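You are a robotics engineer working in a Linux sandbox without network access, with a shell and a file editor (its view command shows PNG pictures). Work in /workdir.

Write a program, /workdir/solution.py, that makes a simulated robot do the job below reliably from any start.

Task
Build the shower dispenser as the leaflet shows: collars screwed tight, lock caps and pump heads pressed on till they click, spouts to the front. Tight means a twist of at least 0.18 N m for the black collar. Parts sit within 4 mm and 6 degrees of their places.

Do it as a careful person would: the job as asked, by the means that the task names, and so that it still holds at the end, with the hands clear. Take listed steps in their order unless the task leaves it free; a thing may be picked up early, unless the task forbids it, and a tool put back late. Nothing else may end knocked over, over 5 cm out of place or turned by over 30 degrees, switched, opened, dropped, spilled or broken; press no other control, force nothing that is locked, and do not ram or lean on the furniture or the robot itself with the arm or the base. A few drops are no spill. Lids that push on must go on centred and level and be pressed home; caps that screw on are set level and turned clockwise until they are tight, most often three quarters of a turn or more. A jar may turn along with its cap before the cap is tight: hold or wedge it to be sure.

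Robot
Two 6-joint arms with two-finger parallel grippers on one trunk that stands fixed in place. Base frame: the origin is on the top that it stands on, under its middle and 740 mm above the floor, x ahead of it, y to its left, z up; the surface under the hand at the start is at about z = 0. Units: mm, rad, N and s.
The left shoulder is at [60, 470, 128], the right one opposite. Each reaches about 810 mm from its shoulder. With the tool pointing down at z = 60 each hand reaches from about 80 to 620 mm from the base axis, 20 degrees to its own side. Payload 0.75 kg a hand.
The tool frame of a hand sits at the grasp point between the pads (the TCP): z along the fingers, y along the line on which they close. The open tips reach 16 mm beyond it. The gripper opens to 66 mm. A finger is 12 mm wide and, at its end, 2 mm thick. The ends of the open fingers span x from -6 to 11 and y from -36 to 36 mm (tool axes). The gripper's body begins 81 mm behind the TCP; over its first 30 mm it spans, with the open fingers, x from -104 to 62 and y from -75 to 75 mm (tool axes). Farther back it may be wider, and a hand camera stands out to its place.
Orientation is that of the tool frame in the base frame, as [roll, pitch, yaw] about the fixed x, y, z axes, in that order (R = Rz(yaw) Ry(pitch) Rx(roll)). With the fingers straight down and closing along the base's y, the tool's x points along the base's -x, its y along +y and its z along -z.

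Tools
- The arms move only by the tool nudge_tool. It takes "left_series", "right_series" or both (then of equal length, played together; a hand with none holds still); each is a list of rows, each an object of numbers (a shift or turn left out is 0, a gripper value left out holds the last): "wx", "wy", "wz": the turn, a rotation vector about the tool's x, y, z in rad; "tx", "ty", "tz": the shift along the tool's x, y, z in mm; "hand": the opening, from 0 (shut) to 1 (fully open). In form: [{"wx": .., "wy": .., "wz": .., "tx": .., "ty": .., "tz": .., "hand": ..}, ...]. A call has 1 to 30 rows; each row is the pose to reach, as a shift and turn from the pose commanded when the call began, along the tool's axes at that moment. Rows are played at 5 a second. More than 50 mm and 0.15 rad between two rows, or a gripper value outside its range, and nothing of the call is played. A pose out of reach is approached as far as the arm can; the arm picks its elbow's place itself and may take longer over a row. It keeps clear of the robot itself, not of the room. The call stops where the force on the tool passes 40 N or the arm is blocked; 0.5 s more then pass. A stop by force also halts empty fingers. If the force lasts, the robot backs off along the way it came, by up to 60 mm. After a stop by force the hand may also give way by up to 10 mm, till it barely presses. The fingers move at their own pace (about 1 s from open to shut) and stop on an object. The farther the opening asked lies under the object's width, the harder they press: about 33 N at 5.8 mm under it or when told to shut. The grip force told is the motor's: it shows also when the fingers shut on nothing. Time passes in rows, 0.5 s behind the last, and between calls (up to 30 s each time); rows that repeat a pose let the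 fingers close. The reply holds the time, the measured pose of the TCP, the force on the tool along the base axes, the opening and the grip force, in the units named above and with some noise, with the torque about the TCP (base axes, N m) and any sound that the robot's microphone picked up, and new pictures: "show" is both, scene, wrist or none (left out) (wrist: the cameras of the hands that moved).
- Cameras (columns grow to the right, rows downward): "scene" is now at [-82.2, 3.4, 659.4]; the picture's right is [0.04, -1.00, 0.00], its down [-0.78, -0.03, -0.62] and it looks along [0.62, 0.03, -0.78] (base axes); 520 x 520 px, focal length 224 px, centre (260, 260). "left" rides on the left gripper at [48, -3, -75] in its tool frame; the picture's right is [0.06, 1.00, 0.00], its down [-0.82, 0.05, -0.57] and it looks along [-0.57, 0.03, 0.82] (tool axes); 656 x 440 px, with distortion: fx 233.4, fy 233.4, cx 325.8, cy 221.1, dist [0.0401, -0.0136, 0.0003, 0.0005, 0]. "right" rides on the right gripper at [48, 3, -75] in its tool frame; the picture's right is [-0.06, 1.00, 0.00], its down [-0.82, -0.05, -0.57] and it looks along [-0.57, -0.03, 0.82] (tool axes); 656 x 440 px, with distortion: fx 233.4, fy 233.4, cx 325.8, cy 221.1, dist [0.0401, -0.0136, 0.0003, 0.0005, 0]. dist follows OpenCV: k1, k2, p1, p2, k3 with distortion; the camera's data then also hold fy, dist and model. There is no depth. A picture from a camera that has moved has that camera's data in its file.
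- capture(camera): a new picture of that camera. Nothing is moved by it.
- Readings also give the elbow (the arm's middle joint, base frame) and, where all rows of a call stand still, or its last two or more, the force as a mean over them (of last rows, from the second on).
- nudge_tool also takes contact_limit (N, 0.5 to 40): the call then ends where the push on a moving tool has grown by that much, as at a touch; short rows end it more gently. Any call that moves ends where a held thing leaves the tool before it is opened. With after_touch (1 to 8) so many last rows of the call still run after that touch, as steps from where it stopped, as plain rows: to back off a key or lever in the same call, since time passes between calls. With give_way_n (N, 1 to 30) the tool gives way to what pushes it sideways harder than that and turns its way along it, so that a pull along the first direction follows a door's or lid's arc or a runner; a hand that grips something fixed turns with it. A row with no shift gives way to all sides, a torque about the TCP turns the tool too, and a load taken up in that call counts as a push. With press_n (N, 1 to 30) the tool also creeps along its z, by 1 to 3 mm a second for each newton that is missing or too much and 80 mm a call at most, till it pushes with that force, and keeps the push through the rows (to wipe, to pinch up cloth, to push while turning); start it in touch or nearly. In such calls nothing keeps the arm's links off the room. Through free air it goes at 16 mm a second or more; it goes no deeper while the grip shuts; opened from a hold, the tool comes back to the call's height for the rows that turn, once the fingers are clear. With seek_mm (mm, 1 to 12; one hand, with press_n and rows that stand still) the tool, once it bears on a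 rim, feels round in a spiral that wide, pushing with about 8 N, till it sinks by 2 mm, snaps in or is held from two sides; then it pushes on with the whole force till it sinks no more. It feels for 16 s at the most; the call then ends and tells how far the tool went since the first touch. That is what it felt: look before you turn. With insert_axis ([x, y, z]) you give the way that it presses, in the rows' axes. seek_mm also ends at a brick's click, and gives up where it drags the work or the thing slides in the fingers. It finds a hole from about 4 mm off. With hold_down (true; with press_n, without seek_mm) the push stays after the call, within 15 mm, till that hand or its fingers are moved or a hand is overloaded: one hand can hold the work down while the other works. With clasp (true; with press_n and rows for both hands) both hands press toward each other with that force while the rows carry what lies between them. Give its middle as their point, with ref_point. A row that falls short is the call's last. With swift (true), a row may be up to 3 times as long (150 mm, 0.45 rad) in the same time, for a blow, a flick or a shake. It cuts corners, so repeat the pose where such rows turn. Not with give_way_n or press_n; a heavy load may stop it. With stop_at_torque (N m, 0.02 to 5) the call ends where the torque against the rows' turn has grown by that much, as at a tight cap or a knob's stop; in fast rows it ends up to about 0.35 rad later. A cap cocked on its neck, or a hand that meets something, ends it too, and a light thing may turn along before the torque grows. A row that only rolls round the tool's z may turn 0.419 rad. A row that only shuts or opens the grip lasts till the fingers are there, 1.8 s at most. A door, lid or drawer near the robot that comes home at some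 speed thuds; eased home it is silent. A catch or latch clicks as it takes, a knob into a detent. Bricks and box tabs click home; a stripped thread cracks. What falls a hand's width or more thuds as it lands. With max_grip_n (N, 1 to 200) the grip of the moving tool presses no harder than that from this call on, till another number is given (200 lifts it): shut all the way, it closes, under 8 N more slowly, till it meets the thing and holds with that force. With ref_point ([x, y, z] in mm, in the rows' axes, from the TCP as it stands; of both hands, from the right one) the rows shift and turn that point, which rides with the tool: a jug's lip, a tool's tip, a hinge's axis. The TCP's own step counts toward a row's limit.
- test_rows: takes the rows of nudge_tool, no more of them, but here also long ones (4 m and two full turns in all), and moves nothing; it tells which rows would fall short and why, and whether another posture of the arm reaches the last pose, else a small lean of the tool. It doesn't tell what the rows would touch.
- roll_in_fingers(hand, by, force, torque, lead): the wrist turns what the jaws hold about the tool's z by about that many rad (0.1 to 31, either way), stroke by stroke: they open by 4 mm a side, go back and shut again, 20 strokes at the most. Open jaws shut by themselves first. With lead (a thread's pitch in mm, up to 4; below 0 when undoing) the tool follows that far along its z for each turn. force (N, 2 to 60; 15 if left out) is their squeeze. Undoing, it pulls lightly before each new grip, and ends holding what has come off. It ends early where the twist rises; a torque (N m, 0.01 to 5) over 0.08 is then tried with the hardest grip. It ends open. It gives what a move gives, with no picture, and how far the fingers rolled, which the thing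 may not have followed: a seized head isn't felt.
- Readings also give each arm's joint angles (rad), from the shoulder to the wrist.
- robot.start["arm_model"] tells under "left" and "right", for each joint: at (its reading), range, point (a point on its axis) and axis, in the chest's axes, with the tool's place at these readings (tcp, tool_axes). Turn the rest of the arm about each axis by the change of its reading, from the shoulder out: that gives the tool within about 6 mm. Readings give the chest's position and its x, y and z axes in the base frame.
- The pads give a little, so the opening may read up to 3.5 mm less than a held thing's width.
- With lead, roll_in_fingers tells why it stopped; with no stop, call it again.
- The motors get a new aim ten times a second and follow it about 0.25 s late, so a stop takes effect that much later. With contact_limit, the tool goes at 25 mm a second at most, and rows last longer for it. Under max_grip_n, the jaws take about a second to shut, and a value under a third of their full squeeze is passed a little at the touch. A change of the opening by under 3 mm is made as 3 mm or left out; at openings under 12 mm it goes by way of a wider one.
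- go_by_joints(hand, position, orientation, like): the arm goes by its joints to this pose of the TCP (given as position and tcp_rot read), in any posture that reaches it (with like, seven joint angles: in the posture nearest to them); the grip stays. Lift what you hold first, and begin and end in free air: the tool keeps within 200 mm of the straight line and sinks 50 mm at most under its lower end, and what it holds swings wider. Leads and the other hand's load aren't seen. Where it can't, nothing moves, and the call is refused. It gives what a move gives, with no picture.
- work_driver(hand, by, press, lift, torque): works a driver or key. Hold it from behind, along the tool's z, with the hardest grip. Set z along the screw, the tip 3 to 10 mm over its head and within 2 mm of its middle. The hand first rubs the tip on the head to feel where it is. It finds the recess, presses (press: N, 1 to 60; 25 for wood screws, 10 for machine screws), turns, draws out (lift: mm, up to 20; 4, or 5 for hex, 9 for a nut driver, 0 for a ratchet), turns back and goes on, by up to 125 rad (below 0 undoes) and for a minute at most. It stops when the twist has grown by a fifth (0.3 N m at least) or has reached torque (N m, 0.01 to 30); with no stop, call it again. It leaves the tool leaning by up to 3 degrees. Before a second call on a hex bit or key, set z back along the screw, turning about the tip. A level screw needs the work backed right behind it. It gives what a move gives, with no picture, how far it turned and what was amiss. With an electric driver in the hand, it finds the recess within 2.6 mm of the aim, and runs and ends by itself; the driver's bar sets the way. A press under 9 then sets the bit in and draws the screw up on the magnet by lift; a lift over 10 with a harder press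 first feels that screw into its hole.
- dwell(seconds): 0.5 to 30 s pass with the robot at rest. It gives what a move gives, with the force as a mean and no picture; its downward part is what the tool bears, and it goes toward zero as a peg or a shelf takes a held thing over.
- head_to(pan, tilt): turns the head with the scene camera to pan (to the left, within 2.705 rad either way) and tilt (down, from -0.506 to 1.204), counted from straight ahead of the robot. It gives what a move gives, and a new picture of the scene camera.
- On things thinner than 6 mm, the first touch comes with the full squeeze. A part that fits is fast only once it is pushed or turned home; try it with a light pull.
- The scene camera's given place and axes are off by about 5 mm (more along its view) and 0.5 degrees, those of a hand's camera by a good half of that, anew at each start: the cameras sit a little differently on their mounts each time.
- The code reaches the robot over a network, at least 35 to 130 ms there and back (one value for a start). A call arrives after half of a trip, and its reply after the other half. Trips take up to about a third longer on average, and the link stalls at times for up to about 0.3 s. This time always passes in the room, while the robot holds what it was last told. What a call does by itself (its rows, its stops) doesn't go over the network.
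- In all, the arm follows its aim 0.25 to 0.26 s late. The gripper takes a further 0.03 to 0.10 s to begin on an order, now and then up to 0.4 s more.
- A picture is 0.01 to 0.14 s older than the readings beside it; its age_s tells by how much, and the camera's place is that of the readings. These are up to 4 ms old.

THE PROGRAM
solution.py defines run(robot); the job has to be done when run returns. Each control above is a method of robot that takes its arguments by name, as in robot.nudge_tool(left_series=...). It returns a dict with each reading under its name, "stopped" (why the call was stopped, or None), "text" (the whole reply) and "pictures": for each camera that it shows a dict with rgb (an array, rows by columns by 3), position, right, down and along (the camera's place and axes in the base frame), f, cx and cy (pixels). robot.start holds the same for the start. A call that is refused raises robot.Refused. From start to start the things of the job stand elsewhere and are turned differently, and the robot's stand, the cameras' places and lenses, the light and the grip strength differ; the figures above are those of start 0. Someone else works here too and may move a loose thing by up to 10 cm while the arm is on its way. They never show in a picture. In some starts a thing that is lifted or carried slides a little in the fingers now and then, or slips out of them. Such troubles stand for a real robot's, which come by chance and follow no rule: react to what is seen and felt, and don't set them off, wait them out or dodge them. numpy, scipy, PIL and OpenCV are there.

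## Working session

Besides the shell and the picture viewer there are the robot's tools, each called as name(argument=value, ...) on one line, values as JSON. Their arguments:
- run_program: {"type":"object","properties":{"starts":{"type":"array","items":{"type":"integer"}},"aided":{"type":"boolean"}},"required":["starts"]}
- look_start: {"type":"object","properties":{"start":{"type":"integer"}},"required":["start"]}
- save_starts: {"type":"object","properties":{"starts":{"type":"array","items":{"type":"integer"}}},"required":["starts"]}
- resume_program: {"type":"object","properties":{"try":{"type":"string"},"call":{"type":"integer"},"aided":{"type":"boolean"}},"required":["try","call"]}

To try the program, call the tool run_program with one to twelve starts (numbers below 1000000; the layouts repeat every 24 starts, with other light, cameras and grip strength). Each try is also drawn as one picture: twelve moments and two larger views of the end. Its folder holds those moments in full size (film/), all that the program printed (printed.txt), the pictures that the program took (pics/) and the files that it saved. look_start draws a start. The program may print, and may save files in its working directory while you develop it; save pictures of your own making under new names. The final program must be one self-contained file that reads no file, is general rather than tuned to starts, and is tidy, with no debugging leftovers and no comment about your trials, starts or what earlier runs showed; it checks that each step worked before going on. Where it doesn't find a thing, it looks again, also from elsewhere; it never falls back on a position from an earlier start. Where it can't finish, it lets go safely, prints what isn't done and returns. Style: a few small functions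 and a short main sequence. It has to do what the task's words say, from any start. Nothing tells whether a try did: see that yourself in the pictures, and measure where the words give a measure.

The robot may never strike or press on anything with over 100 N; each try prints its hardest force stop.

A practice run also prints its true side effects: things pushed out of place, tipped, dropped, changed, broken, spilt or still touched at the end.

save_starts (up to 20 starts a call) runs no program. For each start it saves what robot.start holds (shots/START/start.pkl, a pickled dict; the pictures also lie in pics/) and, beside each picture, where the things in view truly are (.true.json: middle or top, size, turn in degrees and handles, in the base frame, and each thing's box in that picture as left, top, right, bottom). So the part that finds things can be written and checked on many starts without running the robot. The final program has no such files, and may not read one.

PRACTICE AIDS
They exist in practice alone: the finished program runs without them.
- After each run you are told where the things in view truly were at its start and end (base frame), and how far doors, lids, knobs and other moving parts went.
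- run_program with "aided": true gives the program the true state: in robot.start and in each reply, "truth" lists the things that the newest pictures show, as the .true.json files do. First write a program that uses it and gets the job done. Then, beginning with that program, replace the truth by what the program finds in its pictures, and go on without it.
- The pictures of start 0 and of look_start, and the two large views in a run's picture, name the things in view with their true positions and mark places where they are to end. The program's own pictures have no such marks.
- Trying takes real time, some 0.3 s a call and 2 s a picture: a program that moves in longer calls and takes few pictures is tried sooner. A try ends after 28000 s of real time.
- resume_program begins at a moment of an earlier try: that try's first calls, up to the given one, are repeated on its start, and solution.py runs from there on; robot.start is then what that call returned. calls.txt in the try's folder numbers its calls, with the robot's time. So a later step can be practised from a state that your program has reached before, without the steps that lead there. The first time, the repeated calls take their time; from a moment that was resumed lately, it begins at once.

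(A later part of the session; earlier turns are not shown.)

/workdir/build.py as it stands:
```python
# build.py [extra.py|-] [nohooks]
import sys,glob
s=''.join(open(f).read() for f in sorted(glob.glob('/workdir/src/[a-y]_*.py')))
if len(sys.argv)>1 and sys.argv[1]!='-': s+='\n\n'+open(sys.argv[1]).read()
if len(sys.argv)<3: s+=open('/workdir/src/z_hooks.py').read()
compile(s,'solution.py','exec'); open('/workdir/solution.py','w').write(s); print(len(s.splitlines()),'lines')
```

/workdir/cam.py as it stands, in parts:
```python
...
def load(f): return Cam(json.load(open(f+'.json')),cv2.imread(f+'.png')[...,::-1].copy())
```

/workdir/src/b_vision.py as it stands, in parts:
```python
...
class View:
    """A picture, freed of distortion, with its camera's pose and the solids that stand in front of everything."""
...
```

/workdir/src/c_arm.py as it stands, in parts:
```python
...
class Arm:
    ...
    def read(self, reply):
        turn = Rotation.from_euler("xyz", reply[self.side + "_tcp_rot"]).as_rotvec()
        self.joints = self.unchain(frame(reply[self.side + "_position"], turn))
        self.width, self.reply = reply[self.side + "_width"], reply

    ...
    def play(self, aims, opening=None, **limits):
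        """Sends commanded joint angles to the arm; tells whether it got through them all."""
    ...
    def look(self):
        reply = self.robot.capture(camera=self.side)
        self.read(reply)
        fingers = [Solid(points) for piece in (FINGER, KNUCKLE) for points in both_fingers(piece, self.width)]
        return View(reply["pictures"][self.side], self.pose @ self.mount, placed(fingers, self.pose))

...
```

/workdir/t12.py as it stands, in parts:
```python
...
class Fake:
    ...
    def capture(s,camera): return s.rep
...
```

run_program(starts=[1,2,4,5,10,13,18,22], aided=true)

```text
start 1: the program crashed; ended at 19 s after 9 calls; force stops 0; side effects: none; picture: runs/007_start1/film.png
truly, at the start (base frame, mm): green dispenser bottle middle [566.0, 410.0, 53.0], turned 161.0 degrees; green name plate middle [319.0, 288.0, 22.0], turned -90.0 degrees; dip tube pump middle [434.0, -194.0, 71.0], turned -90.0 degrees; orange dispenser bottle middle [472.0, 196.0, 53.0], turned -82.0 degrees; orange name plate middle [319.0, 412.0, 22.0], turned -90.0 degrees; dip tube pump middle [434.0, -250.0, 71.0], turned -90.0 degrees; purple dispenser bottle middle [399.0, 421.0, 53.0], turned 151.0 degrees; purple name plate middle [319.0, 350.0, 22.0], turned -90.0 degrees; dip tube pump middle [434.0, -306.0, 71.0], turned -90.0 degrees; lock bar middle [239.0, 340.0, 16.0], turned -90.0 degrees; black collar middle [202.0, -137.0, 9.0], turned -31.0 degrees; pump head middle [132.0, -52.0, 11.0], turned -79.0 degrees; black collar middle [374.0, -234.0, 9.0], turned 18.0 degrees; pump head middle [218.0, -217.0, 11.0], turned -115.0 degrees; black collar middle [340.0, -336.0, 9.0], turned -160.0 degrees; pump head middle [160.0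, -285.0, 11.0], turned 71.0 degrees
truly, at the end (base frame, mm): green dispenser bottle middle [566.0, 410.0, 53.0], turned 161.0 degrees; green name plate middle [319.0, 288.0, 22.0], turned -90.0 degrees; dip tube pump middle [434.0, -194.0, 71.0], turned -90.0 degrees; orange dispenser bottle middle [472.0, 196.0, 53.0], turned -82.0 degrees; orange name plate middle [319.0, 412.0, 22.0], turned -90.0 degrees; dip tube pump middle [434.0, -250.0, 71.0], turned -90.0 degrees; purple dispenser bottle middle [399.0, 421.0, 53.0], turned 151.0 degrees; purple name plate middle [319.0, 350.0, 22.0], turned -90.0 degrees; dip tube pump middle [434.0, -306.0, 71.0], turned -90.0 degrees; lock bar middle [239.0, 340.0, 16.0], turned -90.0 degrees; black collar middle [202.0, -137.0, 9.0], turned -31.0 degrees; pump head middle [132.0, -52.0, 11.0], turned -79.0 degrees; black collar middle [374.0, -234.0, 9.0], turned 18.0 degrees; pump head middle [218.0, -217.0, 11.0], turned -115.0 degrees; black collar middle [340.0, -336.0, 9.0], turned -160.0 degrees; pump head middle [160.0, -285.0, 11.0], turned 71.0 degrees
Traceback (most recent call last):
  File "solution.py", line 576, in run
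    try: _run(Proxy(robot))
         ~~~~^^^^^^^^^^^^^^
  File "solution.py", line 511, in run
    A.go(pointing(p,h,np.radians(tilt))); V.append((A.look(),A.joints))
                                                    ~~~~~~^^
  File "solution.py", line 456, in look
    self.read(reply)
    ~~~~~~~~~^^^^^^^
  File "solution.py", line 353, in read
    turn = Rotation.from_euler("xyz", reply[self.side + "_tcp_rot"]).as_rotvec()
                                      ~~~~~^^^^^^^^^^^^^^^^^^^^^^^^
KeyError: 'left_tcp_rot'

During handling of the above exception, another exception occurred:

Traceback (most recent call last):
  File "solution.py", line 577, in run
    except BaseException: dlog(traceback.format_exc()); print(traceback.format_exc()[-900:])
                          ~~~~^^^^^^^^^^^^^^^^^^^^^^^^
  File "solution.py", line 539, in dlog
    t = DEV["calls"][-1][2]["time"] if DEV["calls"] else 0
        ~~~~~~~~~~~~~~~~~~~^^^^^^^^
KeyError: 'time'

start 2: the program crashed; ended at 16 s after 9 calls; force stops 0; side effects: none; picture: runs/007_start2/film.png
truly, at the start (base frame, mm): green dispenser bottle middle [429.0, 227.0, 53.0], turned -21.0 degrees; green name plate middle [319.0, 38.0, 22.0], turned -90.0 degrees; dip tube pump middle [434.0, -444.0, 71.0], turned -90.0 degrees; orange dispenser bottle middle [506.0, 127.0, 53.0], turned 30.0 degrees; orange name plate middle [319.0, 162.0, 22.0], turned -90.0 degrees; dip tube pump middle [434.0, -500.0, 71.0], turned -90.0 degrees; purple dispenser bottle middle [164.0, 26.0, 53.0], turned -82.0 degrees; purple name plate middle [319.0, 100.0, 22.0], turned -90.0 degrees; dip tube pump middle [434.0, -556.0, 71.0], turned -90.0 degrees; lock bar middle [239.0, 90.0, 16.0], turned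 -90.0 degrees; black collar middle [366.0, -416.0, 9.0], turned -60.0 degrees; pump head middle [216.0, -335.0, 11.0], turned -74.0 degrees; black collar middle [366.0, -473.0, 9.0], turned -81.0 degrees; pump head middle [193.0, -490.0, 11.0], turned -107.0 degrees; black collar middle [350.0, -567.0, 9.0], turned -67.0 degrees; pump head middle [254.0, -593.0, 11.0], turned 6.0 degrees
truly, at the end (base frame, mm): green dispenser bottle middle [429.0, 227.0, 53.0], turned -21.0 degrees; green name plate middle [319.0, 38.0, 22.0], turned -90.0 degrees; dip tube pump middle [434.0, -444.0, 71.0], turned -90.0 degrees; orange dispenser bottle middle [506.0, 127.0, 53.0], turned 30.0 degrees; orange name plate middle [319.0, 162.0, 22.0], turned -90.0 degrees; dip tube pump middle [434.0, -500.0, 71.0], turned -90.0 degrees; purple dispenser bottle middle [164.0, 26.0, 53.0], turned -82.0 degrees; purple name plate middle [319.0, 100.0, 22.0], turned -90.0 degrees; dip tube pump middle [434.0, -556.0, 71.0], turned -90.0 degrees; lock bar middle [239.0, 90.0, 16.0], turned -90.0 degrees; black collar middle [366.0, -416.0, 9.0], turned -60.0 degrees; pump head middle [216.0, -335.0, 11.0], turned -74.0 degrees; black collar middle [366.0, -473.0, 9.0], turned -81.0 degrees; pump head middle [193.0, -490.0, 11.0], turned -107.0 degrees; black collar middle [350.0, -567.0, 9.0], turned -67.0 degrees; pump head middle [254.0, -593.0, 11.0], turned 6.0 degrees
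Traceback (most recent call last):
  File "solution.py", line 576, in run
    try: _run(Proxy(robot))
         ~~~~^^^^^^^^^^^^^^
  File "solution.py", line 511, in run
    A.go(pointing(p,h,np.radians(tilt))); V.append((A.look(),A.joints))
                                                    ~~~~~~^^
  File "solution.py", line 456, in look
    self.read(reply)
    ~~~~~~~~~^^^^^^^
  File "solution.py", line 353, in read
    turn = Rotation.from_euler("xyz", reply[self.side + "_tcp_rot"]).as_rotvec()
                                      ~~~~~^^^^^^^^^^^^^^^^^^^^^^^^
KeyError: 'left_tcp_rot'

During handling of the above exception, another exception occurred:

Traceback (most recent call last):
  File "solution.py", line 577, in run
    except BaseException: dlog(traceback.format_exc()); print(traceback.format_exc()[-900:])
                          ~~~~^^^^^^^^^^^^^^^^^^^^^^^^
  File "solution.py", line 539, in dlog
    t = DEV["calls"][-1][2]["time"] if DEV["calls"] else 0
        ~~~~~~~~~~~~~~~~~~~^^^^^^^^
KeyError: 'time'

start 4: the program crashed; ended at 16 s after 9 calls; force stops 0; side effects: none; picture: runs/007_start4/film.png
truly, at the start (base frame, mm): green dispenser bottle middle [151.0, -8.0, 53.0], turned 54.0 degrees; green name plate middle [319.0, 88.0, 22.0], turned -90.0 degrees; dip tube pump middle [434.0, -394.0, 71.0], turned -90.0 degrees; orange dispenser bottle middle [455.0, -75.0, 53.0], turned -62.0 degrees; orange name plate middle [319.0, 212.0, 22.0], turned -90.0 degrees; dip tube pump middle [434.0, -450.0, 71.0], turned -90.0 degrees; purple dispenser bottle middle [390.0, 108.0, 53.0], turned -115.0 degrees; purple name plate middle [319.0, 150.0, 22.0], turned -90.0 degrees; dip tube pump middle [434.0, -506.0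, 71.0], turned -90.0 degrees; lock bar middle [239.0, 140.0, 16.0], turned -90.0 degrees; black collar middle [361.0, -350.0, 9.0], turned -92.0 degrees; pump head middle [267.0, -402.0, 11.0], turned -90.0 degrees; black collar middle [340.0, -453.0, 9.0], turned -89.0 degrees; pump head middle [150.0, -369.0, 11.0], turned -124.0 degrees; black collar middle [311.0, -524.0, 9.0], turned -88.0 degrees; pump head middle [292.0, -459.0, 11.0], turned 0.0 degrees
truly, at the end (base frame, mm): green dispenser bottle middle [151.0, -8.0, 53.0], turned 54.0 degrees; green name plate middle [319.0, 88.0, 22.0], turned -90.0 degrees; dip tube pump middle [434.0, -394.0, 71.0], turned -90.0 degrees; orange dispenser bottle middle [455.0, -75.0, 53.0], turned -62.0 degrees; orange name plate middle [319.0, 212.0, 22.0], turned -90.0 degrees; dip tube pump middle [434.0, -450.0, 71.0], turned -90.0 degrees; purple dispenser bottle middle [390.0, 108.0, 53.0], turned -115.0 degrees; purple name plate middle [319.0, 150.0, 22.0], turned -90.0 degrees; dip tube pump middle [434.0, -506.0, 71.0], turned -90.0 degrees; lock bar middle [239.0, 140.0, 16.0], turned -90.0 degrees; black collar middle [361.0, -350.0, 9.0], turned -92.0 degrees; pump head middle [267.0, -402.0, 11.0], turned -90.0 degrees; black collar middle [340.0, -453.0, 9.0], turned -89.0 degrees; pump head middle [150.0, -369.0, 11.0], turned -124.0 degrees; black collar middle [311.0, -524.0, 9.0], turned -88.0 degrees; pump head middle [292.0, -459.0, 11.0], turned 0.0 degrees
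Traceback (most recent call last):
  File "solution.py", line 576, in run
    try: _run(Proxy(robot))
         ~~~~^^^^^^^^^^^^^^
  File "solution.py", line 511, in run
    A.go(pointing(p,h,np.radians(tilt))); V.append((A.look(),A.joints))
                                                    ~~~~~~^^
  File "solution.py", line 456, in look
    self.read(reply)
    ~~~~~~~~~^^^^^^^
  File "solution.py", line 353, in read
    turn = Rotation.from_euler("xyz", reply[self.side + "_tcp_rot"]).as_rotvec()
                                      ~~~~~^^^^^^^^^^^^^^^^^^^^^^^^
KeyError: 'left_tcp_rot'

During handling of the above exception, another exception occurred:

Traceback (most recent call last):
  File "solution.py", line 577, in run
    except BaseException: dlog(traceback.format_exc()); print(traceback.format_exc()[-900:])
                          ~~~~^^^^^^^^^^^^^^^^^^^^^^^^
  File "solution.py", line 539, in dlog
    t = DEV["calls"][-1][2]["time"] if DEV["calls"] else 0
        ~~~~~~~~~~~~~~~~~~~^^^^^^^^
KeyError: 'time'

start 5: the program crashed; ended at 15 s after 9 calls; force stops 0; side effects: none; picture: runs/007_start5/film.png
truly, at the start (base frame, mm): green dispenser bottle middle [89.0, -63.0, 53.0], turned -141.0 degrees; green name plate middle [219.0, 188.0, 22.0], turned -90.0 degrees; dip tube pump middle [334.0, -294.0, 71.0], turned -90.0 degrees; orange dispenser bottle middle [292.0, 399.0, 53.0], turned 157.0 degrees; orange name plate middle [219.0, 312.0, 22.0], turned -90.0 degrees; dip tube pump middle [334.0, -350.0, 71.0], turned -90.0 degrees; purple dispenser bottle middle [292.0, 229.0, 53.0], turned -68.0 degrees; purple name plate middle [219.0, 250.0, 22.0], turned -90.0 degrees; dip tube pump middle [334.0, -406.0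, 71.0], turned -90.0 degrees; lock bar middle [139.0, 240.0, 16.0], turned -90.0 degrees; black collar middle [261.0, -253.0, 9.0], turned -88.0 degrees; pump head middle [188.0, -294.0, 11.0], turned -51.0 degrees; black collar middle [271.0, -310.0, 9.0], turned -100.0 degrees; pump head middle [37.0, -273.0, 11.0], turned -103.0 degrees; black collar middle [269.0, -414.0, 9.0], turned -106.0 degrees; pump head middle [193.0, -429.0, 11.0], turned -94.0 degrees
truly, at the end (base frame, mm): green dispenser bottle middle [89.0, -63.0, 53.0], turned -141.0 degrees; green name plate middle [219.0, 188.0, 22.0], turned -90.0 degrees; dip tube pump middle [334.0, -294.0, 71.0], turned -90.0 degrees; orange dispenser bottle middle [292.0, 399.0, 53.0], turned 157.0 degrees; orange name plate middle [219.0, 312.0, 22.0], turned -90.0 degrees; dip tube pump middle [334.0, -350.0, 71.0], turned -90.0 degrees; purple dispenser bottle middle [292.0, 229.0, 53.0], turned -68.0 degrees; purple name plate middle [219.0, 250.0, 22.0], turned -90.0 degrees; dip tube pump middle [334.0, -406.0, 71.0], turned -90.0 degrees; lock bar middle [139.0, 240.0, 16.0], turned -90.0 degrees; black collar middle [261.0, -253.0, 9.0], turned -88.0 degrees; pump head middle [188.0, -294.0, 11.0], turned -51.0 degrees; black collar middle [271.0, -310.0, 9.0], turned -100.0 degrees; pump head middle [37.0, -273.0, 11.0], turned -103.0 degrees; black collar middle [269.0, -414.0, 9.0], turned -106.0 degrees; pump head middle [193.0, -429.0, 11.0], turned -94.0 degrees
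Traceback (most recent call last):
  File "solution.py", line 576, in run
    try: _run(Proxy(robot))
         ~~~~^^^^^^^^^^^^^^
  File "solution.py", line 511, in run
    A.go(pointing(p,h,np.radians(tilt))); V.append((A.look(),A.joints))
                                                    ~~~~~~^^
  File "solution.py", line 456, in look
    self.read(reply)
    ~~~~~~~~~^^^^^^^
  File "solution.py", line 353, in read
    turn = Rotation.from_euler("xyz", reply[self.side + "_tcp_rot"]).as_rotvec()
                                      ~~~~~^^^^^^^^^^^^^^^^^^^^^^^^
KeyError: 'left_tcp_rot'

During handling of the above exception, another exception occurred:

Traceback (most recent call last):
  File "solution.py", line 577, in run
    except BaseException: dlog(traceback.format_exc()); print(traceback.format_exc()[-900:])
                          ~~~~^^^^^^^^^^^^^^^^^^^^^^^^
  File "solution.py", line 539, in dlog
    t = DEV["calls"][-1][2]["time"] if DEV["calls"] else 0
        ~~~~~~~~~~~~~~~~~~~^^^^^^^^
KeyError: 'time'

start 10: the program crashed; ended at 21 s after 9 calls; force stops 0; side effects: none; picture: runs/007_start10/film.png
truly, at the start (base frame, mm): green dispenser bottle middle [480.0, 370.0, 53.0], turned 90.0 degrees; green name plate middle [319.0, 138.0, 22.0], turned -90.0 degrees; dip tube pump middle [434.0, -344.0, 71.0], turned -90.0 degrees; orange dispenser bottle middle [188.0, -11.0, 53.0], turned 91.0 degrees; orange name plate middle [319.0, 262.0, 22.0], turned -90.0 degrees; dip tube pump middle [434.0, -400.0, 71.0], turned -90.0 degrees; purple dispenser bottle middle [438.0, 273.0, 53.0], turned 22.0 degrees; purple name plate middle [319.0, 200.0, 22.0], turned -90.0 degrees; dip tube pump middle [434.0, -456.0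, 71.0], turned -90.0 degrees; lock bar middle [239.0, 190.0, 16.0], turned -90.0 degrees; black collar middle [320.0, -359.0, 9.0], turned -58.0 degrees; pump head middle [124.0, -246.0, 11.0], turned -93.0 degrees; black collar middle [377.0, -365.0, 9.0], turned -96.0 degrees; pump head middle [330.0, -289.0, 11.0], turned -101.0 degrees; black collar middle [341.0, -440.0, 9.0], turned -117.0 degrees; pump head middle [210.0, -404.0, 11.0], turned -75.0 degrees
truly, at the end (base frame, mm): green dispenser bottle middle [480.0, 370.0, 53.0], turned 90.0 degrees; green name plate middle [319.0, 138.0, 22.0], turned -90.0 degrees; dip tube pump middle [434.0, -344.0, 71.0], turned -90.0 degrees; orange dispenser bottle middle [188.0, -11.0, 53.0], turned 91.0 degrees; orange name plate middle [319.0, 262.0, 22.0], turned -90.0 degrees; dip tube pump middle [434.0, -400.0, 71.0], turned -90.0 degrees; purple dispenser bottle middle [438.0, 273.0, 53.0], turned 22.0 degrees; purple name plate middle [319.0, 200.0, 22.0], turned -90.0 degrees; dip tube pump middle [434.0, -456.0, 71.0], turned -90.0 degrees; lock bar middle [239.0, 190.0, 16.0], turned -90.0 degrees; black collar middle [320.0, -359.0, 9.0], turned -58.0 degrees; pump head middle [124.0, -246.0, 11.0], turned -93.0 degrees; black collar middle [377.0, -365.0, 9.0], turned -96.0 degrees; pump head middle [330.0, -289.0, 11.0], turned -101.0 degrees; black collar middle [341.0, -440.0, 9.0], turned -117.0 degrees; pump head middle [210.0, -404.0, 11.0], turned -75.0 degrees
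Traceback (most recent call last):
  File "solution.py", line 576, in run
    try: _run(Proxy(robot))
         ~~~~^^^^^^^^^^^^^^
  File "solution.py", line 511, in run
    A.go(pointing(p,h,np.radians(tilt))); V.append((A.look(),A.joints))
                                                    ~~~~~~^^
  File "solution.py", line 456, in look
    self.read(reply)
    ~~~~~~~~~^^^^^^^
  File "solution.py", line 353, in read
    turn = Rotation.from_euler("xyz", reply[self.side + "_tcp_rot"]).as_rotvec()
                                      ~~~~~^^^^^^^^^^^^^^^^^^^^^^^^
KeyError: 'left_tcp_rot'

During handling of the above exception, another exception occurred:

Traceback (most recent call last):
  File "solution.py", line 577, in run
    except BaseException: dlog(traceback.format_exc()); print(traceback.format_exc()[-900:])
                          ~~~~^^^^^^^^^^^^^^^^^^^^^^^^
  File "solution.py", line 539, in dlog
    t = DEV["calls"][-1][2]["time"] if DEV["calls"] else 0
        ~~~~~~~~~~~~~~~~~~~^^^^^^^^
KeyError: 'time'

start 13: the program crashed; ended at 20 s after 9 calls; force stops 0; side effects: none; picture: runs/007_start13/film.png
truly, at the start (base frame, mm): green dispenser bottle middle [446.0, 400.0, 53.0], turned -45.0 degrees; green name plate middle [319.0, 188.0, 22.0], turned -90.0 degrees; dip tube pump middle [434.0, -294.0, 71.0], turned -90.0 degrees; orange dispenser bottle middle [67.0, 157.0, 53.0], turned 95.0 degrees; orange name plate middle [319.0, 312.0, 22.0], turned -90.0 degrees; dip tube pump middle [434.0, -350.0, 71.0], turned -90.0 degrees; purple dispenser bottle middle [419.0, 134.0, 53.0], turned 68.0 degrees; purple name plate middle [319.0, 250.0, 22.0], turned -90.0 degrees; dip tube pump middle [434.0, -406.0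, 71.0], turned -90.0 degrees; lock bar middle [239.0, 240.0, 16.0], turned -90.0 degrees; black collar middle [345.0, -301.0, 9.0], turned -84.0 degrees; pump head middle [159.0, -278.0, 11.0], turned -114.0 degrees; black collar middle [338.0, -379.0, 9.0], turned 108.0 degrees; pump head middle [253.0, -289.0, 11.0], turned -111.0 degrees; black collar middle [345.0, -479.0, 9.0], turned -171.0 degrees; pump head middle [218.0, -389.0, 11.0], turned -123.0 degrees
truly, at the end (base frame, mm): green dispenser bottle middle [446.0, 400.0, 53.0], turned -45.0 degrees; green name plate middle [319.0, 188.0, 22.0], turned -90.0 degrees; dip tube pump middle [434.0, -294.0, 71.0], turned -90.0 degrees; orange dispenser bottle middle [67.0, 157.0, 53.0], turned 95.0 degrees; orange name plate middle [319.0, 312.0, 22.0], turned -90.0 degrees; dip tube pump middle [434.0, -350.0, 71.0], turned -90.0 degrees; purple dispenser bottle middle [419.0, 134.0, 53.0], turned 68.0 degrees; purple name plate middle [319.0, 250.0, 22.0], turned -90.0 degrees; dip tube pump middle [434.0, -406.0, 71.0], turned -90.0 degrees; lock bar middle [239.0, 240.0, 16.0], turned -90.0 degrees; black collar middle [345.0, -301.0, 9.0], turned -84.0 degrees; pump head middle [159.0, -278.0, 11.0], turned -114.0 degrees; black collar middle [338.0, -379.0, 9.0], turned 108.0 degrees; pump head middle [253.0, -289.0, 11.0], turned -111.0 degrees; black collar middle [345.0, -479.0, 9.0], turned -171.0 degrees; pump head middle [218.0, -389.0, 11.0], turned -123.0 degrees
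Traceback (most recent call last):
  File "solution.py", line 576, in run
    try: _run(Proxy(robot))
         ~~~~^^^^^^^^^^^^^^
  File "solution.py", line 511, in run
    A.go(pointing(p,h,np.radians(tilt))); V.append((A.look(),A.joints))
                                                    ~~~~~~^^
  File "solution.py", line 456, in look
    self.read(reply)
    ~~~~~~~~~^^^^^^^
  File "solution.py", line 353, in read
    turn = Rotation.from_euler("xyz", reply[self.side + "_tcp_rot"]).as_rotvec()
                                      ~~~~~^^^^^^^^^^^^^^^^^^^^^^^^
KeyError: 'left_tcp_rot'

During handling of the above exception, another exception occurred:

Traceback (most recent call last):
  File "solution.py", line 577, in run
    except BaseException: dlog(traceback.format_exc()); print(traceback.format_exc()[-900:])
                          ~~~~^^^^^^^^^^^^^^^^^^^^^^^^
  File "solution.py", line 539, in dlog
    t = DEV["calls"][-1][2]["time"] if DEV["calls"] else 0
        ~~~~~~~~~~~~~~~~~~~^^^^^^^^
KeyError: 'time'

start 18: the program crashed; ended at 20 s after 9 calls; force stops 0; side effects: none; picture: runs/007_start18/film.png
truly, at the start (base frame, mm): green dispenser bottle middle [462.0, 29.0, 53.0], turned -165.0 degrees; green name plate middle [319.0, 238.0, 22.0], turned -90.0 degrees; dip tube pump middle [434.0, -244.0, 71.0], turned -90.0 degrees; orange dispenser bottle middle [406.0, 335.0, 53.0], turned 146.0 degrees; orange name plate middle [319.0, 362.0, 22.0], turned -90.0 degrees; dip tube pump middle [434.0, -300.0, 71.0], turned -90.0 degrees; purple dispenser bottle middle [393.0, 479.0, 53.0], turned 66.0 degrees; purple name plate middle [319.0, 300.0, 22.0], turned -90.0 degrees; dip tube pump middle [434.0,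 -356.0, 71.0], turned -90.0 degrees; lock bar middle [239.0, 290.0, 16.0], turned -90.0 degrees; black collar middle [330.0, -202.0, 9.0], turned -92.0 degrees; pump head middle [174.0, -194.0, 11.0], turned -121.0 degrees; black collar middle [277.0, -185.0, 9.0], turned -121.0 degrees; pump head middle [212.0, -290.0, 11.0], turned -84.0 degrees; black collar middle [372.0, -290.0, 9.0], turned -110.0 degrees; pump head middle [234.0, -372.0, 11.0], turned -121.0 degrees
truly, at the end (base frame, mm): green dispenser bottle middle [462.0, 29.0, 53.0], turned -165.0 degrees; green name plate middle [319.0, 238.0, 22.0], turned -90.0 degrees; dip tube pump middle [434.0, -244.0, 71.0], turned -90.0 degrees; orange dispenser bottle middle [406.0, 335.0, 53.0], turned 146.0 degrees; orange name plate middle [319.0, 362.0, 22.0], turned -90.0 degrees; dip tube pump middle [434.0, -300.0, 71.0], turned -90.0 degrees; purple dispenser bottle middle [393.0, 479.0, 53.0], turned 66.0 degrees; purple name plate middle [319.0, 300.0, 22.0], turned -90.0 degrees; dip tube pump middle [434.0, -356.0, 71.0], turned -90.0 degrees; lock bar middle [239.0, 290.0, 16.0], turned -90.0 degrees; black collar middle [330.0, -202.0, 9.0], turned -92.0 degrees; pump head middle [174.0, -194.0, 11.0], turned -121.0 degrees; black collar middle [277.0, -185.0, 9.0], turned -121.0 degrees; pump head middle [212.0, -290.0, 11.0], turned -84.0 degrees; black collar middle [372.0, -290.0, 9.0], turned -110.0 degrees; pump head middle [234.0, -372.0, 11.0], turned -121.0 degrees
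Traceback (most recent call last):
  File "solution.py", line 576, in run
    try: _run(Proxy(robot))
         ~~~~^^^^^^^^^^^^^^
  File "solution.py", line 511, in run
    A.go(pointing(p,h,np.radians(tilt))); V.append((A.look(),A.joints))
                                                    ~~~~~~^^
  File "solution.py", line 456, in look
    self.read(reply)
    ~~~~~~~~~^^^^^^^
  File "solution.py", line 353, in read
    turn = Rotation.from_euler("xyz", reply[self.side + "_tcp_rot"]).as_rotvec()
                                      ~~~~~^^^^^^^^^^^^^^^^^^^^^^^^
KeyError: 'left_tcp_rot'

During handling of the above exception, another exception occurred:

Traceback (most recent call last):
  File "solution.py", line 577, in run
    except BaseException: dlog(traceback.format_exc()); print(traceback.format_exc()[-900:])
                          ~~~~^^^^^^^^^^^^^^^^^^^^^^^^
  File "solution.py", line 539, in dlog
    t = DEV["calls"][-1][2]["time"] if DEV["calls"] else 0
        ~~~~~~~~~~~~~~~~~~~^^^^^^^^
KeyError: 'time'

start 22: the program crashed; ended at 19 s after 9 calls; force stops 0; side effects: none; picture: runs/007_start22/film.png
truly, at the start (base frame, mm): green dispenser bottle middle [35.0, 256.0, 53.0], turned 161.0 degrees; green name plate middle [319.0, 288.0, 22.0], turned -90.0 degrees; dip tube pump middle [434.0, -194.0, 71.0], turned -90.0 degrees; orange dispenser bottle middle [427.0, 318.0, 53.0], turned 124.0 degrees; orange name plate middle [319.0, 412.0, 22.0], turned -90.0 degrees; dip tube pump middle [434.0, -250.0, 71.0], turned -90.0 degrees; purple dispenser bottle middle [500.0, 145.0, 53.0], turned 165.0 degrees; purple name plate middle [319.0, 350.0, 22.0], turned -90.0 degrees; dip tube pump middle [434.0,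 -306.0, 71.0], turned -90.0 degrees; lock bar middle [239.0, 340.0, 16.0], turned -90.0 degrees; black collar middle [409.0, -116.0, 9.0], turned -107.0 degrees; pump head middle [255.0, -155.0, 11.0], turned -80.0 degrees; black collar middle [186.0, -197.0, 9.0], turned 104.0 degrees; pump head middle [165.0, -123.0, 11.0], turned -125.0 degrees; black collar middle [358.0, -242.0, 9.0], turned -108.0 degrees; pump head middle [155.0, -295.0, 11.0], turned -76.0 degrees
truly, at the end (base frame, mm): green dispenser bottle middle [35.0, 256.0, 53.0], turned 161.0 degrees; green name plate middle [319.0, 288.0, 22.0], turned -90.0 degrees; dip tube pump middle [434.0, -194.0, 71.0], turned -90.0 degrees; orange dispenser bottle middle [427.0, 318.0, 53.0], turned 124.0 degrees; orange name plate middle [319.0, 412.0, 22.0], turned -90.0 degrees; dip tube pump middle [434.0, -250.0, 71.0], turned -90.0 degrees; purple dispenser bottle middle [500.0, 145.0, 53.0], turned 165.0 degrees; purple name plate middle [319.0, 350.0, 22.0], turned -90.0 degrees; dip tube pump middle [434.0, -306.0, 71.0], turned -90.0 degrees; lock bar middle [239.0, 340.0, 16.0], turned -90.0 degrees; black collar middle [409.0, -116.0, 9.0], turned -107.0 degrees; pump head middle [255.0, -155.0, 11.0], turned -80.0 degrees; black collar middle [186.0, -197.0, 9.0], turned 104.0 degrees; pump head middle [165.0, -123.0, 11.0], turned -125.0 degrees; black collar middle [358.0, -242.0, 9.0], turned -108.0 degrees; pump head middle [155.0, -295.0, 11.0], turned -76.0 degrees
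Traceback (most recent call last):
  File "solution.py", line 576, in run
    try: _run(Proxy(robot))
         ~~~~^^^^^^^^^^^^^^
  File "solution.py", line 511, in run
    A.go(pointing(p,h,np.radians(tilt))); V.append((A.look(),A.joints))
                                                    ~~~~~~^^
  File "solution.py", line 456, in look
    self.read(reply)
    ~~~~~~~~~^^^^^^^
  File "solution.py", line 353, in read
    turn = Rotation.from_euler("xyz", reply[self.side + "_tcp_rot"]).as_rotvec()
                                      ~~~~~^^^^^^^^^^^^^^^^^^^^^^^^
KeyError: 'left_tcp_rot'

During handling of the above exception, another exception occurred:

Traceback (most recent call last):
  File "solution.py", line 577, in run
    except BaseException: dlog(traceback.format_exc()); print(traceback.format_exc()[-900:])
                          ~~~~^^^^^^^^^^^^^^^^^^^^^^^^
  File "solution.py", line 539, in dlog
    t = DEV["calls"][-1][2]["time"] if DEV["calls"] else 0
        ~~~~~~~~~~~~~~~~~~~^^^^^^^^
KeyError: 'time'
```

```bash
cd /workdir && rm -rf runs/007_* && python3 - <<'E'
s=open('src/c_arm.py').read()
s=s.replace('''        reply = self.robot.capture(camera=self.side)
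        self.read(reply)
''','''        self.play([self.aim], show="wrist")
''').replace('View(reply["pictures"]','View(self.reply["pictures"]')
open('src/c_arm.py','w').write(s)
s=open('src/z_hooks.py').read()
s=s.replace('DEV["calls"][-1][2]["time"] if','DEV["calls"][-1][2].get("time",0) if').replace('print(traceback.format_exc()[-900:])','print(traceback.format_exc()[-300:])')
open('src/z_hooks.py','w').write(s)
E
python3 build.py x1.py
```

```text
577 lines
```

run_program(starts=[4,22], aided=true)

```text
start 4: the program ran to its end; ended at 270 s after 133 calls; force stops 0; side effects: none; picture: runs/008_start4/film.png
truly, at the start (base frame, mm): green dispenser bottle middle [151.0, -8.0, 53.0], turned 54.0 degrees; green name plate middle [319.0, 88.0, 22.0], turned -90.0 degrees; dip tube pump middle [434.0, -394.0, 71.0], turned -90.0 degrees; orange dispenser bottle middle [455.0, -75.0, 53.0], turned -62.0 degrees; orange name plate middle [319.0, 212.0, 22.0], turned -90.0 degrees; dip tube pump middle [434.0, -450.0, 71.0], turned -90.0 degrees; purple dispenser bottle middle [390.0, 108.0, 53.0], turned -115.0 degrees; purple name plate middle [319.0, 150.0, 22.0], turned -90.0 degrees; dip tube pump middle [434.0, -506.0, 71.0], turned -90.0 degrees; lock bar middle [239.0, 140.0, 16.0], turned -90.0 degrees; black collar middle [361.0, -350.0, 9.0], turned -92.0 degrees; pump head middle [267.0, -402.0, 11.0], turned -90.0 degrees; black collar middle [340.0, -453.0, 9.0], turned -89.0 degrees; pump head middle [150.0, -369.0, 11.0], turned -124.0 degrees; black collar middle [311.0, -524.0, 9.0], turned -88.0 degrees; pump head middle [292.0, -459.0, 11.0], turned 0.0 degrees
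truly, at the end (base frame, mm): green dispenser bottle middle [151.0, -8.0, 53.0], turned 54.0 degrees; green name plate middle [319.0, 88.0, 22.0], turned -90.0 degrees; dip tube pump middle [434.0, -394.0, 71.0], turned -90.0 degrees; orange dispenser bottle middle [455.0, -75.0, 53.0], turned -62.0 degrees; orange name plate middle [319.0, 212.0, 22.0], turned -90.0 degrees; dip tube pump middle [434.0, -450.0, 71.0], turned -90.0 degrees; purple dispenser bottle middle [390.0, 108.0, 53.0], turned -115.0 degrees; purple name plate middle [319.0, 150.0, 22.0], turned -90.0 degrees; dip tube pump middle [434.0, -506.0, 71.0], turned -90.0 degrees; lock bar middle [239.0, 140.0, 16.0], turned -90.0 degrees; black collar middle [361.0, -350.0, 9.0], turned -92.0 degrees; pump head middle [267.0, -402.0, 11.0], turned -90.0 degrees; black collar middle [340.0, -453.0, 9.0], turned -89.0 degrees; pump head middle [150.0, -369.0, 11.0], turned -124.0 degrees; black collar middle [311.0, -524.0, 9.0], turned -88.0 degrees; pump head middle [292.0, -459.0, 11.0], turned 0.0 degrees

start 22: the program ran to its end; ended at 314 s after 170 calls; force stops 0; side effects: none; picture: runs/008_start22/film.png
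truly, at the start (base frame, mm): green dispenser bottle middle [35.0, 256.0, 53.0], turned 161.0 degrees; green name plate middle [319.0, 288.0, 22.0], turned -90.0 degrees; dip tube pump middle [434.0, -194.0, 71.0], turned -90.0 degrees; orange dispenser bottle middle [427.0, 318.0, 53.0], turned 124.0 degrees; orange name plate middle [319.0, 412.0, 22.0], turned -90.0 degrees; dip tube pump middle [434.0, -250.0, 71.0], turned -90.0 degrees; purple dispenser bottle middle [500.0, 145.0, 53.0], turned 165.0 degrees; purple name plate middle [319.0, 350.0, 22.0], turned -90.0 degrees; dip tube pump middle [434.0, -306.0, 71.0], turned -90.0 degrees; lock bar middle [239.0, 340.0, 16.0], turned -90.0 degrees; black collar middle [409.0, -116.0, 9.0], turned -107.0 degrees; pump head middle [255.0, -155.0, 11.0], turned -80.0 degrees; black collar middle [186.0, -197.0, 9.0], turned 104.0 degrees; pump head middle [165.0, -123.0, 11.0], turned -125.0 degrees; black collar middle [358.0, -242.0, 9.0], turned -108.0 degrees; pump head middle [155.0, -295.0, 11.0], turned -76.0 degrees
truly, at the end (base frame, mm): green dispenser bottle middle [35.0, 256.0, 53.0], turned 161.0 degrees; green name plate middle [319.0, 288.0, 22.0], turned -90.0 degrees; dip tube pump middle [434.0, -194.0, 71.0], turned -90.0 degrees; orange dispenser bottle middle [427.0, 318.0, 53.0], turned 124.0 degrees; orange name plate middle [319.0, 412.0, 22.0], turned -90.0 degrees; dip tube pump middle [434.0, -250.0, 71.0], turned -90.0 degrees; purple dispenser bottle middle [500.0, 145.0, 53.0], turned 165.0 degrees; purple name plate middle [319.0, 350.0, 22.0], turned -90.0 degrees; dip tube pump middle [434.0, -306.0, 71.0], turned -90.0 degrees; lock bar middle [239.0, 340.0, 16.0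], turned -90.0 degrees; black collar middle [409.0, -116.0, 9.0], turned -107.0 degrees; pump head middle [255.0, -155.0, 11.0], turned -80.0 degrees; black collar middle [186.0, -197.0, 9.0], turned 104.0 degrees; pump head middle [165.0, -123.0, 11.0], turned -125.0 degrees; black collar middle [358.0, -242.0, 9.0], turned -108.0 degrees; pump head middle [155.0, -295.0, 11.0], turned -76.0 degrees
```

```bash
cd /workdir; cut -c1-150 runs/008_start4/dev.txt; cut -c1-150 runs/008_start22/dev.txt; ls runs/008_start4/pics | grep png | head -20 | tr '\n' ' '; python3 - <<'E'
import pickle
D=pickle.load(open('/workdir/runs/008_start4/dev.pkl','rb'));print(D['calls'][-3][2]['text'][:200]); print([n['file'] for n in D['notes']])
E
```

```text
[19 44]    fit 0 find_mount<run 009_left [-2.37 -0.11  0.74 -0.18 -0.16  0.38] m 0.98 n 187
[19 44]    fit 1 find_mount<run 011_left [-2.44 -0.17  0.81 -0.18 -0.13  0.37] m 0.96 n 187
[19 44]    fit 2 find_mount<run 013_left [-2.39 -0.12  0.75 -0.19 -0.14  0.37] m 0.96 n 187
[19 44]    fit 3 find_mount<run 015_left [-2.37 -0.13  0.75 -0.2  -0.16  0.39] m 0.98 n 187
[19 44]    fit 4 find_mount<run 017_left [-2.48 -0.18  0.81 -0.16 -0.12  0.31] m 0.98 n 187
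[19 44]    fit 5 find_mount<run 019_left [-2.39 -0.07  0.7  -0.18 -0.15  0.35] m 0.94 n 187
[19 44] mount [ 2.39  0.12 -0.75  0.    0.   -0.01]
[19 44]    fit 6 run<run 009_left [-3.75  0.45  0.15  0.3   0.21  1.91] m 0.78 n 576
[19 44]    fit 7 run<run 011_left [-3.3  -0.29 -0.67 -0.24 -1.17  0.17] m 0.76 n 665
[19 44]    fit 8 run<run 013_left [-1.04 -0.28 -0.78 -0.06  0.05  0.14] m 0.82 n 520
[19 44]    fit 9 run<run 015_left [ 0.61  0.05  0.98  0.2  -0.04  0.02] m 0.83 n 571
[19 44]    fit 10 run<run 017_left [ 3.32 -0.34  1.24  0.29  0.65 -0.08] m 0.71 n 587
[19 44]    fit 11 run<run 019_left [ 2.17 -1.74 -0.99 -0.06  0.31 -0.17] m 0.80 n 464
[19 44] errors [ 11.48   5.41 -11.76 -26.17   1.66  50.82   1.86   0.92  -1.16]
[23 55] bottle [ 2.14  0.4  -0.65  0.16 -0.08 -0.05] [ 0.23 -0.29  1.05 -0.02 -0.2  -0.  ] 2
[26 62] bottle [-0.77  0.57 -0.2  -0.17  0.27 -0.18] [-0.07 -0.21 -0.84  0.16  0.12 -0.02] 1
[28 65] bottle [ 0.36  0.21  0.35 -0.06 -0.14 -0.18] [ 0.36  0.21  0.35 -0.06 -0.14 -0.18] 0
[32 72] bottle [0.7  0.48 1.04 0.01 0.02 0.23] [ 0.1   0.18  1.15  0.05  0.08 -0.  ] 2
[36 81] plate [ 0.42 -0.24 -0.58  0.07 -0.09 -0.16] [ 0.42 -0.24 -0.58  0.07 -0.09 -0.16] 0
[39 87] plate [-0.89 -0.46  0.84 -0.04 -0.05  0.68] [-0.21  0.16  0.92  0.17 -0.26  0.05] 1
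[45 95] plate [ 0.56  0.56  0.25 -0.18 -0.16  0.12] [ 0.76  0.27  0.15 -0.22 -0.2   0.18] 4
[47 99] plate [ 0.22  0.33  1.22  0.33 -0.03  0.1 ] [ 0.22  0.33  1.22  0.33 -0.03  0.1 ] 0
[55 112] bar [-0.34  0.38  0.19 -0.03 -0.19 -0.07] [-4.13 -2.12  0.47 -0.15  1.05 -0.81] 4
[60 120] bar [-0.03  1.18 -0.01 -0.11 -0.22 -0.7 ] [ 0.37  0.25 -0.6   0.16  0.35  0.31] 3
[63 125] bar [-2.09 -0.91  0.46 -0.21  0.1  -0.24] [-0.38 -0.28  0.24 -0.1  -0.06  0.05] 1
[65 129] bar [ 0.1   0.06  0.8  -0.08 -0.16 -0.09] [ 0.1   0.06  0.8  -0.08 -0.16 -0.09] 0
[81 171]    fit 12 find_mount<run 070_right [ 2.31  2.27  3.07 -0.01  0.14  0.1 ] m 0.99 n 182
[81 171]    fit 13 find_mount<run 072_right [2.38 2.22 3.19 0.01 0.1  0.1 ] m 0.91 n 182
[81 171]    fit 14 find_mount<run 075_right [2.36 2.26 3.15 0.   0.11 0.09] m 0.97 n 182
[81 171]    fit 15 find_mount<run 077_right [ 2.28  2.22  3.12 -0.03  0.14  0.08] m 0.95 n 182
[81 171]    fit 16 find_mount<run 079_right [ 2.37  2.26  3.07 -0.01  0.11  0.12] m 0.98 n 182
[81 171]    fit 17 find_mount<run 081_right [ 2.3   2.27  3.03 -0.03  0.13  0.08] m 0.99 n 182
[81 171] mount [-2.33 -2.25 -3.1   0.   -0.   -0.  ]
[81 171]    fit 18 run<run 070_right [-0.54 -6.98 -4.24 -4.71 -0.67  4.46] m 0.69 n 631
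[81 171]    fit 19 run<run 072_right [-2.51 -0.58 -1.8   0.31 -0.6   0.1 ] m 0.68 n 524
[81 171]    fit 20 run<run 075_right [-0.31  2.9   2.57  0.06 -1.03  0.04] m 0.87 n 473
[81 171]    fit 21 run<run 077_right [ 0.9  -1.53 -0.17  0.29  0.06  0.38] m 0.76 n 725
[81 171]    fit 22 run<run 079_right [-1.5   1.09 -1.3  -0.01 -0.35 -0.18] m 0.69 n 548
[81 171]    fit 23 run<run 081_right [ 2.31  2.1  -0.39 -0.66  0.48  0.  ] m 0.72 n 490
[81 171] errors [-12.94  -1.34  -5.49  30.74 -42.98  70.99  -3.49  -1.08  -0.37]
[87 184] pump [ 0.88 -0.03  1.55  0.3  -0.26 -0.  ] [-0.31 -1.02 -2.05  0.04  0.19 -0.01] 4
[91 192] pump [-0.07  0.86 -1.33 -0.35  0.37  0.39] [-0.15 -0.39  0.47 -0.1  -0.1   0.15] 2
[93 195] pump [ 0.01 -0.46 -1.25  0.12  0.11 -0.3 ] [ 0.01 -0.46 -1.25  0.12  0.11 -0.3 ] 0
[96 200] pump [-0.68 -0.19 -0.5  -0.05  0.27  0.04] [-0.48  0.01 -0.27 -0.01  0.1   0.14] 1
[101 209] collar [ 1.24 -1.23  0.04  0.15 -0.15 -0.75] [ 0.35  0.28  0.8  -0.13 -0.11 -0.12] 1
[103 211] collar [ 0.39  0.04 -0.18  0.03 -0.18  0.06] [ 0.39  0.04 -0.18  0.03 -0.18  0.06] 0
[109 221] collar [-0.7  -0.85 -0.74 -0.06  0.21  0.25] [ 0.73  0.1  -0.68  0.16  0.01 -0.21] 4
[111 227] collar [-0.26 -0.21 -0.42 -0.15 -0.08  0.26] [-0.26 -0.21 -0.42 -0.15 -0.08  0.26] 0
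[119 241] head [-0.42  1.44  0.01 -0.1   0.27  0.  ] [ 0.7  -1.2   0.56 -0.11 -0.06  0.28] 4
[122 247] head [-0.56  0.61 -1.45  0.18  0.17 -0.02] [-0.15  0.37 -1.    0.23 -0.11 -0.42] 1
[127 258] head [ 0.97 -0.12  2.6  -0.15 -0.27  0.23] [ 0.21 -0.18 -0.33 -0.04 -0.06 -0.08] 2
[130 266] head [ 0.44  0.2   0.47  0.17 -0.12  0.08] [ 0.44  0.2   0.47  0.17 -0.12  0.08] 0
[20 48]    fit 0 find_mount<run 009_left [ 0.48 -1.24 -3.3  -0.02 -0.14  0.01] m 0.98 n 198
[20 48]    fit 1 find_mount<run 011_left [ 0.45 -1.32 -3.23 -0.06 -0.12  0.02] m 0.95 n 198
[20 48]    fit 2 find_mount<run 014_left [ 0.45 -1.29 -3.23 -0.04 -0.13  0.02] m 0.96 n 198
[20 48]    fit 3 find_mount<run 016_left [ 0.43 -1.31 -3.26 -0.06 -0.11  0.02] m 1.00 n 198
[20 48]    fit 4 find_mount<run 018_left [ 0.48 -1.27 -3.25 -0.02 -0.15  0.01] m 0.96 n 198
[20 48]    fit 5 find_mount<run 020_left [ 0.46 -1.26 -3.27 -0.02 -0.13  0.03] m 0.93 n 198
[20 48] mount [-0.44  1.28  3.26  0.    0.   -0.  ]
[20 48]    fit 6 run<run 009_left [-6.03  1.81 -2.11  1.37  0.    0.37] m 0.74 n 587
[20 48]    fit 7 run<run 011_left [-2.35 -0.46 -2.53  0.01 -0.46  0.01] m 0.68 n 566
[20 48]    fit 8 run<run 014_left [ 0.19 -2.54  2.32 -0.28 -0.38 -0.12] m 0.86 n 449
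[20 48]    fit 9 run<run 016_left [-0.55 -0.02 -0.71  0.02 -0.33 -0.15] m 0.80 n 699
[20 48]    fit 10 run<run 018_left [ 5.98 -0.12  3.21  0.08  1.6  -0.14] m 0.67 n 553
[20 48]    fit 11 run<run 020_left [ 3.96 -0.68 -0.96  0.07  0.42 -0.29] m 0.71 n 467
[20 48] errors [  0.09  -6.16   0.9  -14.48 -14.51   7.09   6.21   1.39  -0.34]
[26 62] bottle [-0.53  0.57  2.23 -0.05 -0.01 -0.32] [ 0.19 -0.53  0.25 -0.21  0.17 -0.03] 4
[29 68] bottle [-0.13  0.96 -0.99  0.35  0.02  0.08] [-0.42 -0.24 -1.08  0.09  0.12 -0.25] 1
[32 72] bottle [ 0.65  0.   -1.08 -0.01  0.13  0.08] [ 0.36  0.31 -0.17 -0.14  0.18  0.11] 1
[35 77] bottle [ 1.   -0.15  0.64  0.    0.16  0.3 ] [ 0.41 -0.05  0.36 -0.18 -0.02 -0.09] 1
[43 90] plate [-0.66  0.61 -0.11 -0.13  0.06  0.  ] [-0.67  0.8   0.07  0.14  0.4   0.12] 4
[48 98] plate [-0.78  0.2  -2.02  0.11 -0.04 -0.17] [ 0.3  -0.11  0.77  0.3   0.04 -0.18] 3
[51 103] plate [ 0.24  0.8   0.29 -0.29 -0.15  0.33] [-0.43  0.01  0.29 -0.09  0.19 -0.21] 1
[57 111] plate [-0.39  0.62 -0.62  0.31  0.45  0.21] [-0.71 -0.88 -0.    0.16  0.14  0.04] 4
[65 125] bar [-0.35 -0.01 -0.14  0.04  0.06 -0.61] [0.25 0.79 1.65 0.18 0.16 0.18] 4
[71 134] bar [-2.13  0.79 -3.46  0.26  0.48  0.36] [-0.03  1.1  -1.04  0.1  -0.04  0.19] 4
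[76 140] bar [-0.6   0.24  0.64  0.04 -0.07 -0.19] [ 0.25  0.31  0.51  0.07 -0.14  0.37] 3
[82 148] bar [-0.84 -0.64 -0.81  0.02  0.22 -0.09] [ 1.04 -0.54  1.11  0.01 -0.47 -0.1 ] 4
[97 186]    fit 12 find_mount<run 087_right [-3.57 -0.8  -7.29 -0.   -0.1  -0.17] m 0.95 n 215
[97 186]    fit 13 find_mount<run 089_right [-3.51 -0.83 -7.24 -0.01 -0.14 -0.2 ] m 0.93 n 215
[97 186]    fit 14 find_mount<run 091_right [-3.55 -0.77 -7.31  0.01 -0.11 -0.18] m 0.99 n 215
[97 186]    fit 15 find_mount<run 093_right [-3.52 -0.77 -7.3   0.02 -0.12 -0.17] m 0.99 n 215
[97 186]    fit 16 find_mount<run 095_right [-3.52 -0.8  -7.31 -0.01 -0.12 -0.18] m 0.99 n 215
[97 186]    fit 17 find_mount<run 097_right [-3.6  -0.85 -7.27 -0.02 -0.09 -0.22] m 0.99 n 215
[97 186] mount [3.55 0.81 7.29 0.   0.   0.  ]
[97 186]    fit 18 run<run 087_right [-4.91 -7.11 -1.03  1.19  5.71 -6.28] m 0.74 n 601
[97 186]    fit 19 run<run 089_right [-2.73 -0.15 -0.53 -0.02 -0.44 -0.11] m 0.67 n 659
[97 186]    fit 20 run<run 091_right [-1.19  0.71  0.07  0.47 -0.45 -0.52] m 0.87 n 532
[97 186]    fit 21 run<run 093_right [-0.27 -0.9  -0.5   0.03 -0.07  0.16] m 0.78 n 564
[97 186]    fit 22 run<run 095_right [ 4.54  0.34  3.93 -0.15  1.82 -0.04] m 0.73 n 616
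[97 186]    fit 23 run<run 097_right [ 4.75  0.58  0.23 -0.13  0.68  0.07] m 0.74 n 444
[97 186] errors [ 19.63   5.38  -1.88 -59.81 -33.41 -88.02   0.39   1.95   0.18]
[103 200] pump [-0.93  0.14  1.25  0.24  0.05  0.01] [-0.14 -0.08  1.51  0.28  0.17  0.  ] 4
[106 206] pump [-0.52  0.19 -2.91 -0.32  0.24 -0.08] [-0.2   0.31 -0.77 -0.29 -0.01 -0.31] 1
[110 212] pump [ 0.43 -0.27 -0.5  -0.14 -0.32  0.21] [-0.15  0.41 -0.18  0.28  0.35  0.19] 2
[116 220] pump [ 0.46 -0.73  0.69  0.13 -0.1  -0.39] [-0.25  0.18  0.02  0.05  0.3  -0.19] 4
[124 232] collar [-0.96 -1.15 -1.86 -0.14  0.34 -0.22] [-0.32 -0.05  1.34 -0.16 -0.16 -0.19] 4
[130 240] collar [ 0.41  0.94  0.42  0.19 -0.17  0.  ] [-0.07  0.1   0.6   0.11 -0.03  0.  ] 4
[136 250] collar [ 2.   -3.5  -0.75 -0.41 -0.08 -1.63] [ 2.24 -1.57 -0.96 -0.09 -0.17 -0.42] 4
[142 260] collar [-4.25  5.38  0.2   0.31  0.37  0.77] [ 0.6  -1.44  0.76  0.1   0.15 -0.19] 4
[150 275] head [ 0.94 -1.33  0.28 -0.05 -0.05 -0.52] [ 0.92  0.23  1.52  0.   -0.25 -0.24] 4
[156 284] head [ 0.01 -1.07 -1.16 -0.03  0.17  0.22] [-0.27 -0.64 -0.76 -0.26  0.13  0.21] 4
[160 294] head [ 1.58  0.86  1.28  0.43 -0.08  0.1 ] [-0.06 -0.18  1.23  0.03  0.19 -0.04] 1
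[167 307] head [-1.69  0.87 -1.62 -0.25 -0.03  0.44] [-0.83  0.21  0.54 -0.32  0.15  0.06] 4
000_left.png 000_right.png 000_scene.png 006_scene.png 007_scene.png 008_scene.png 011_left.png 013_left.png 016_left.png 018_left.png 021_left.png 024_left.png 032_left.png 036_left.png 038_left.png 044_left.png 049_left.png 053_left.png 060_left.png 063_left.png time: 266.4
left_position: [311.8, 513.2, 260.2]
left_tcp_rot: [3.103, 0.0, -2.948]
left_force: [0.6, 0.0, 0.0]
left_mean force: [0.12, -0.04, -0.03]
left_ft_torque: [0.0, 0.01, 0.02]
left_width: 66.1
['024_left', '027_left', '029_left', '033_left', '037_left', '040_left', '046_left', '048_left', '056_left', '061_left', '064_left', '066_left', '088_right', '092_right', '094_right', '097_right', '102_right', '104_right', '110_right', '112_right', '120_right', '123_right', '128_right', '131_right']
```

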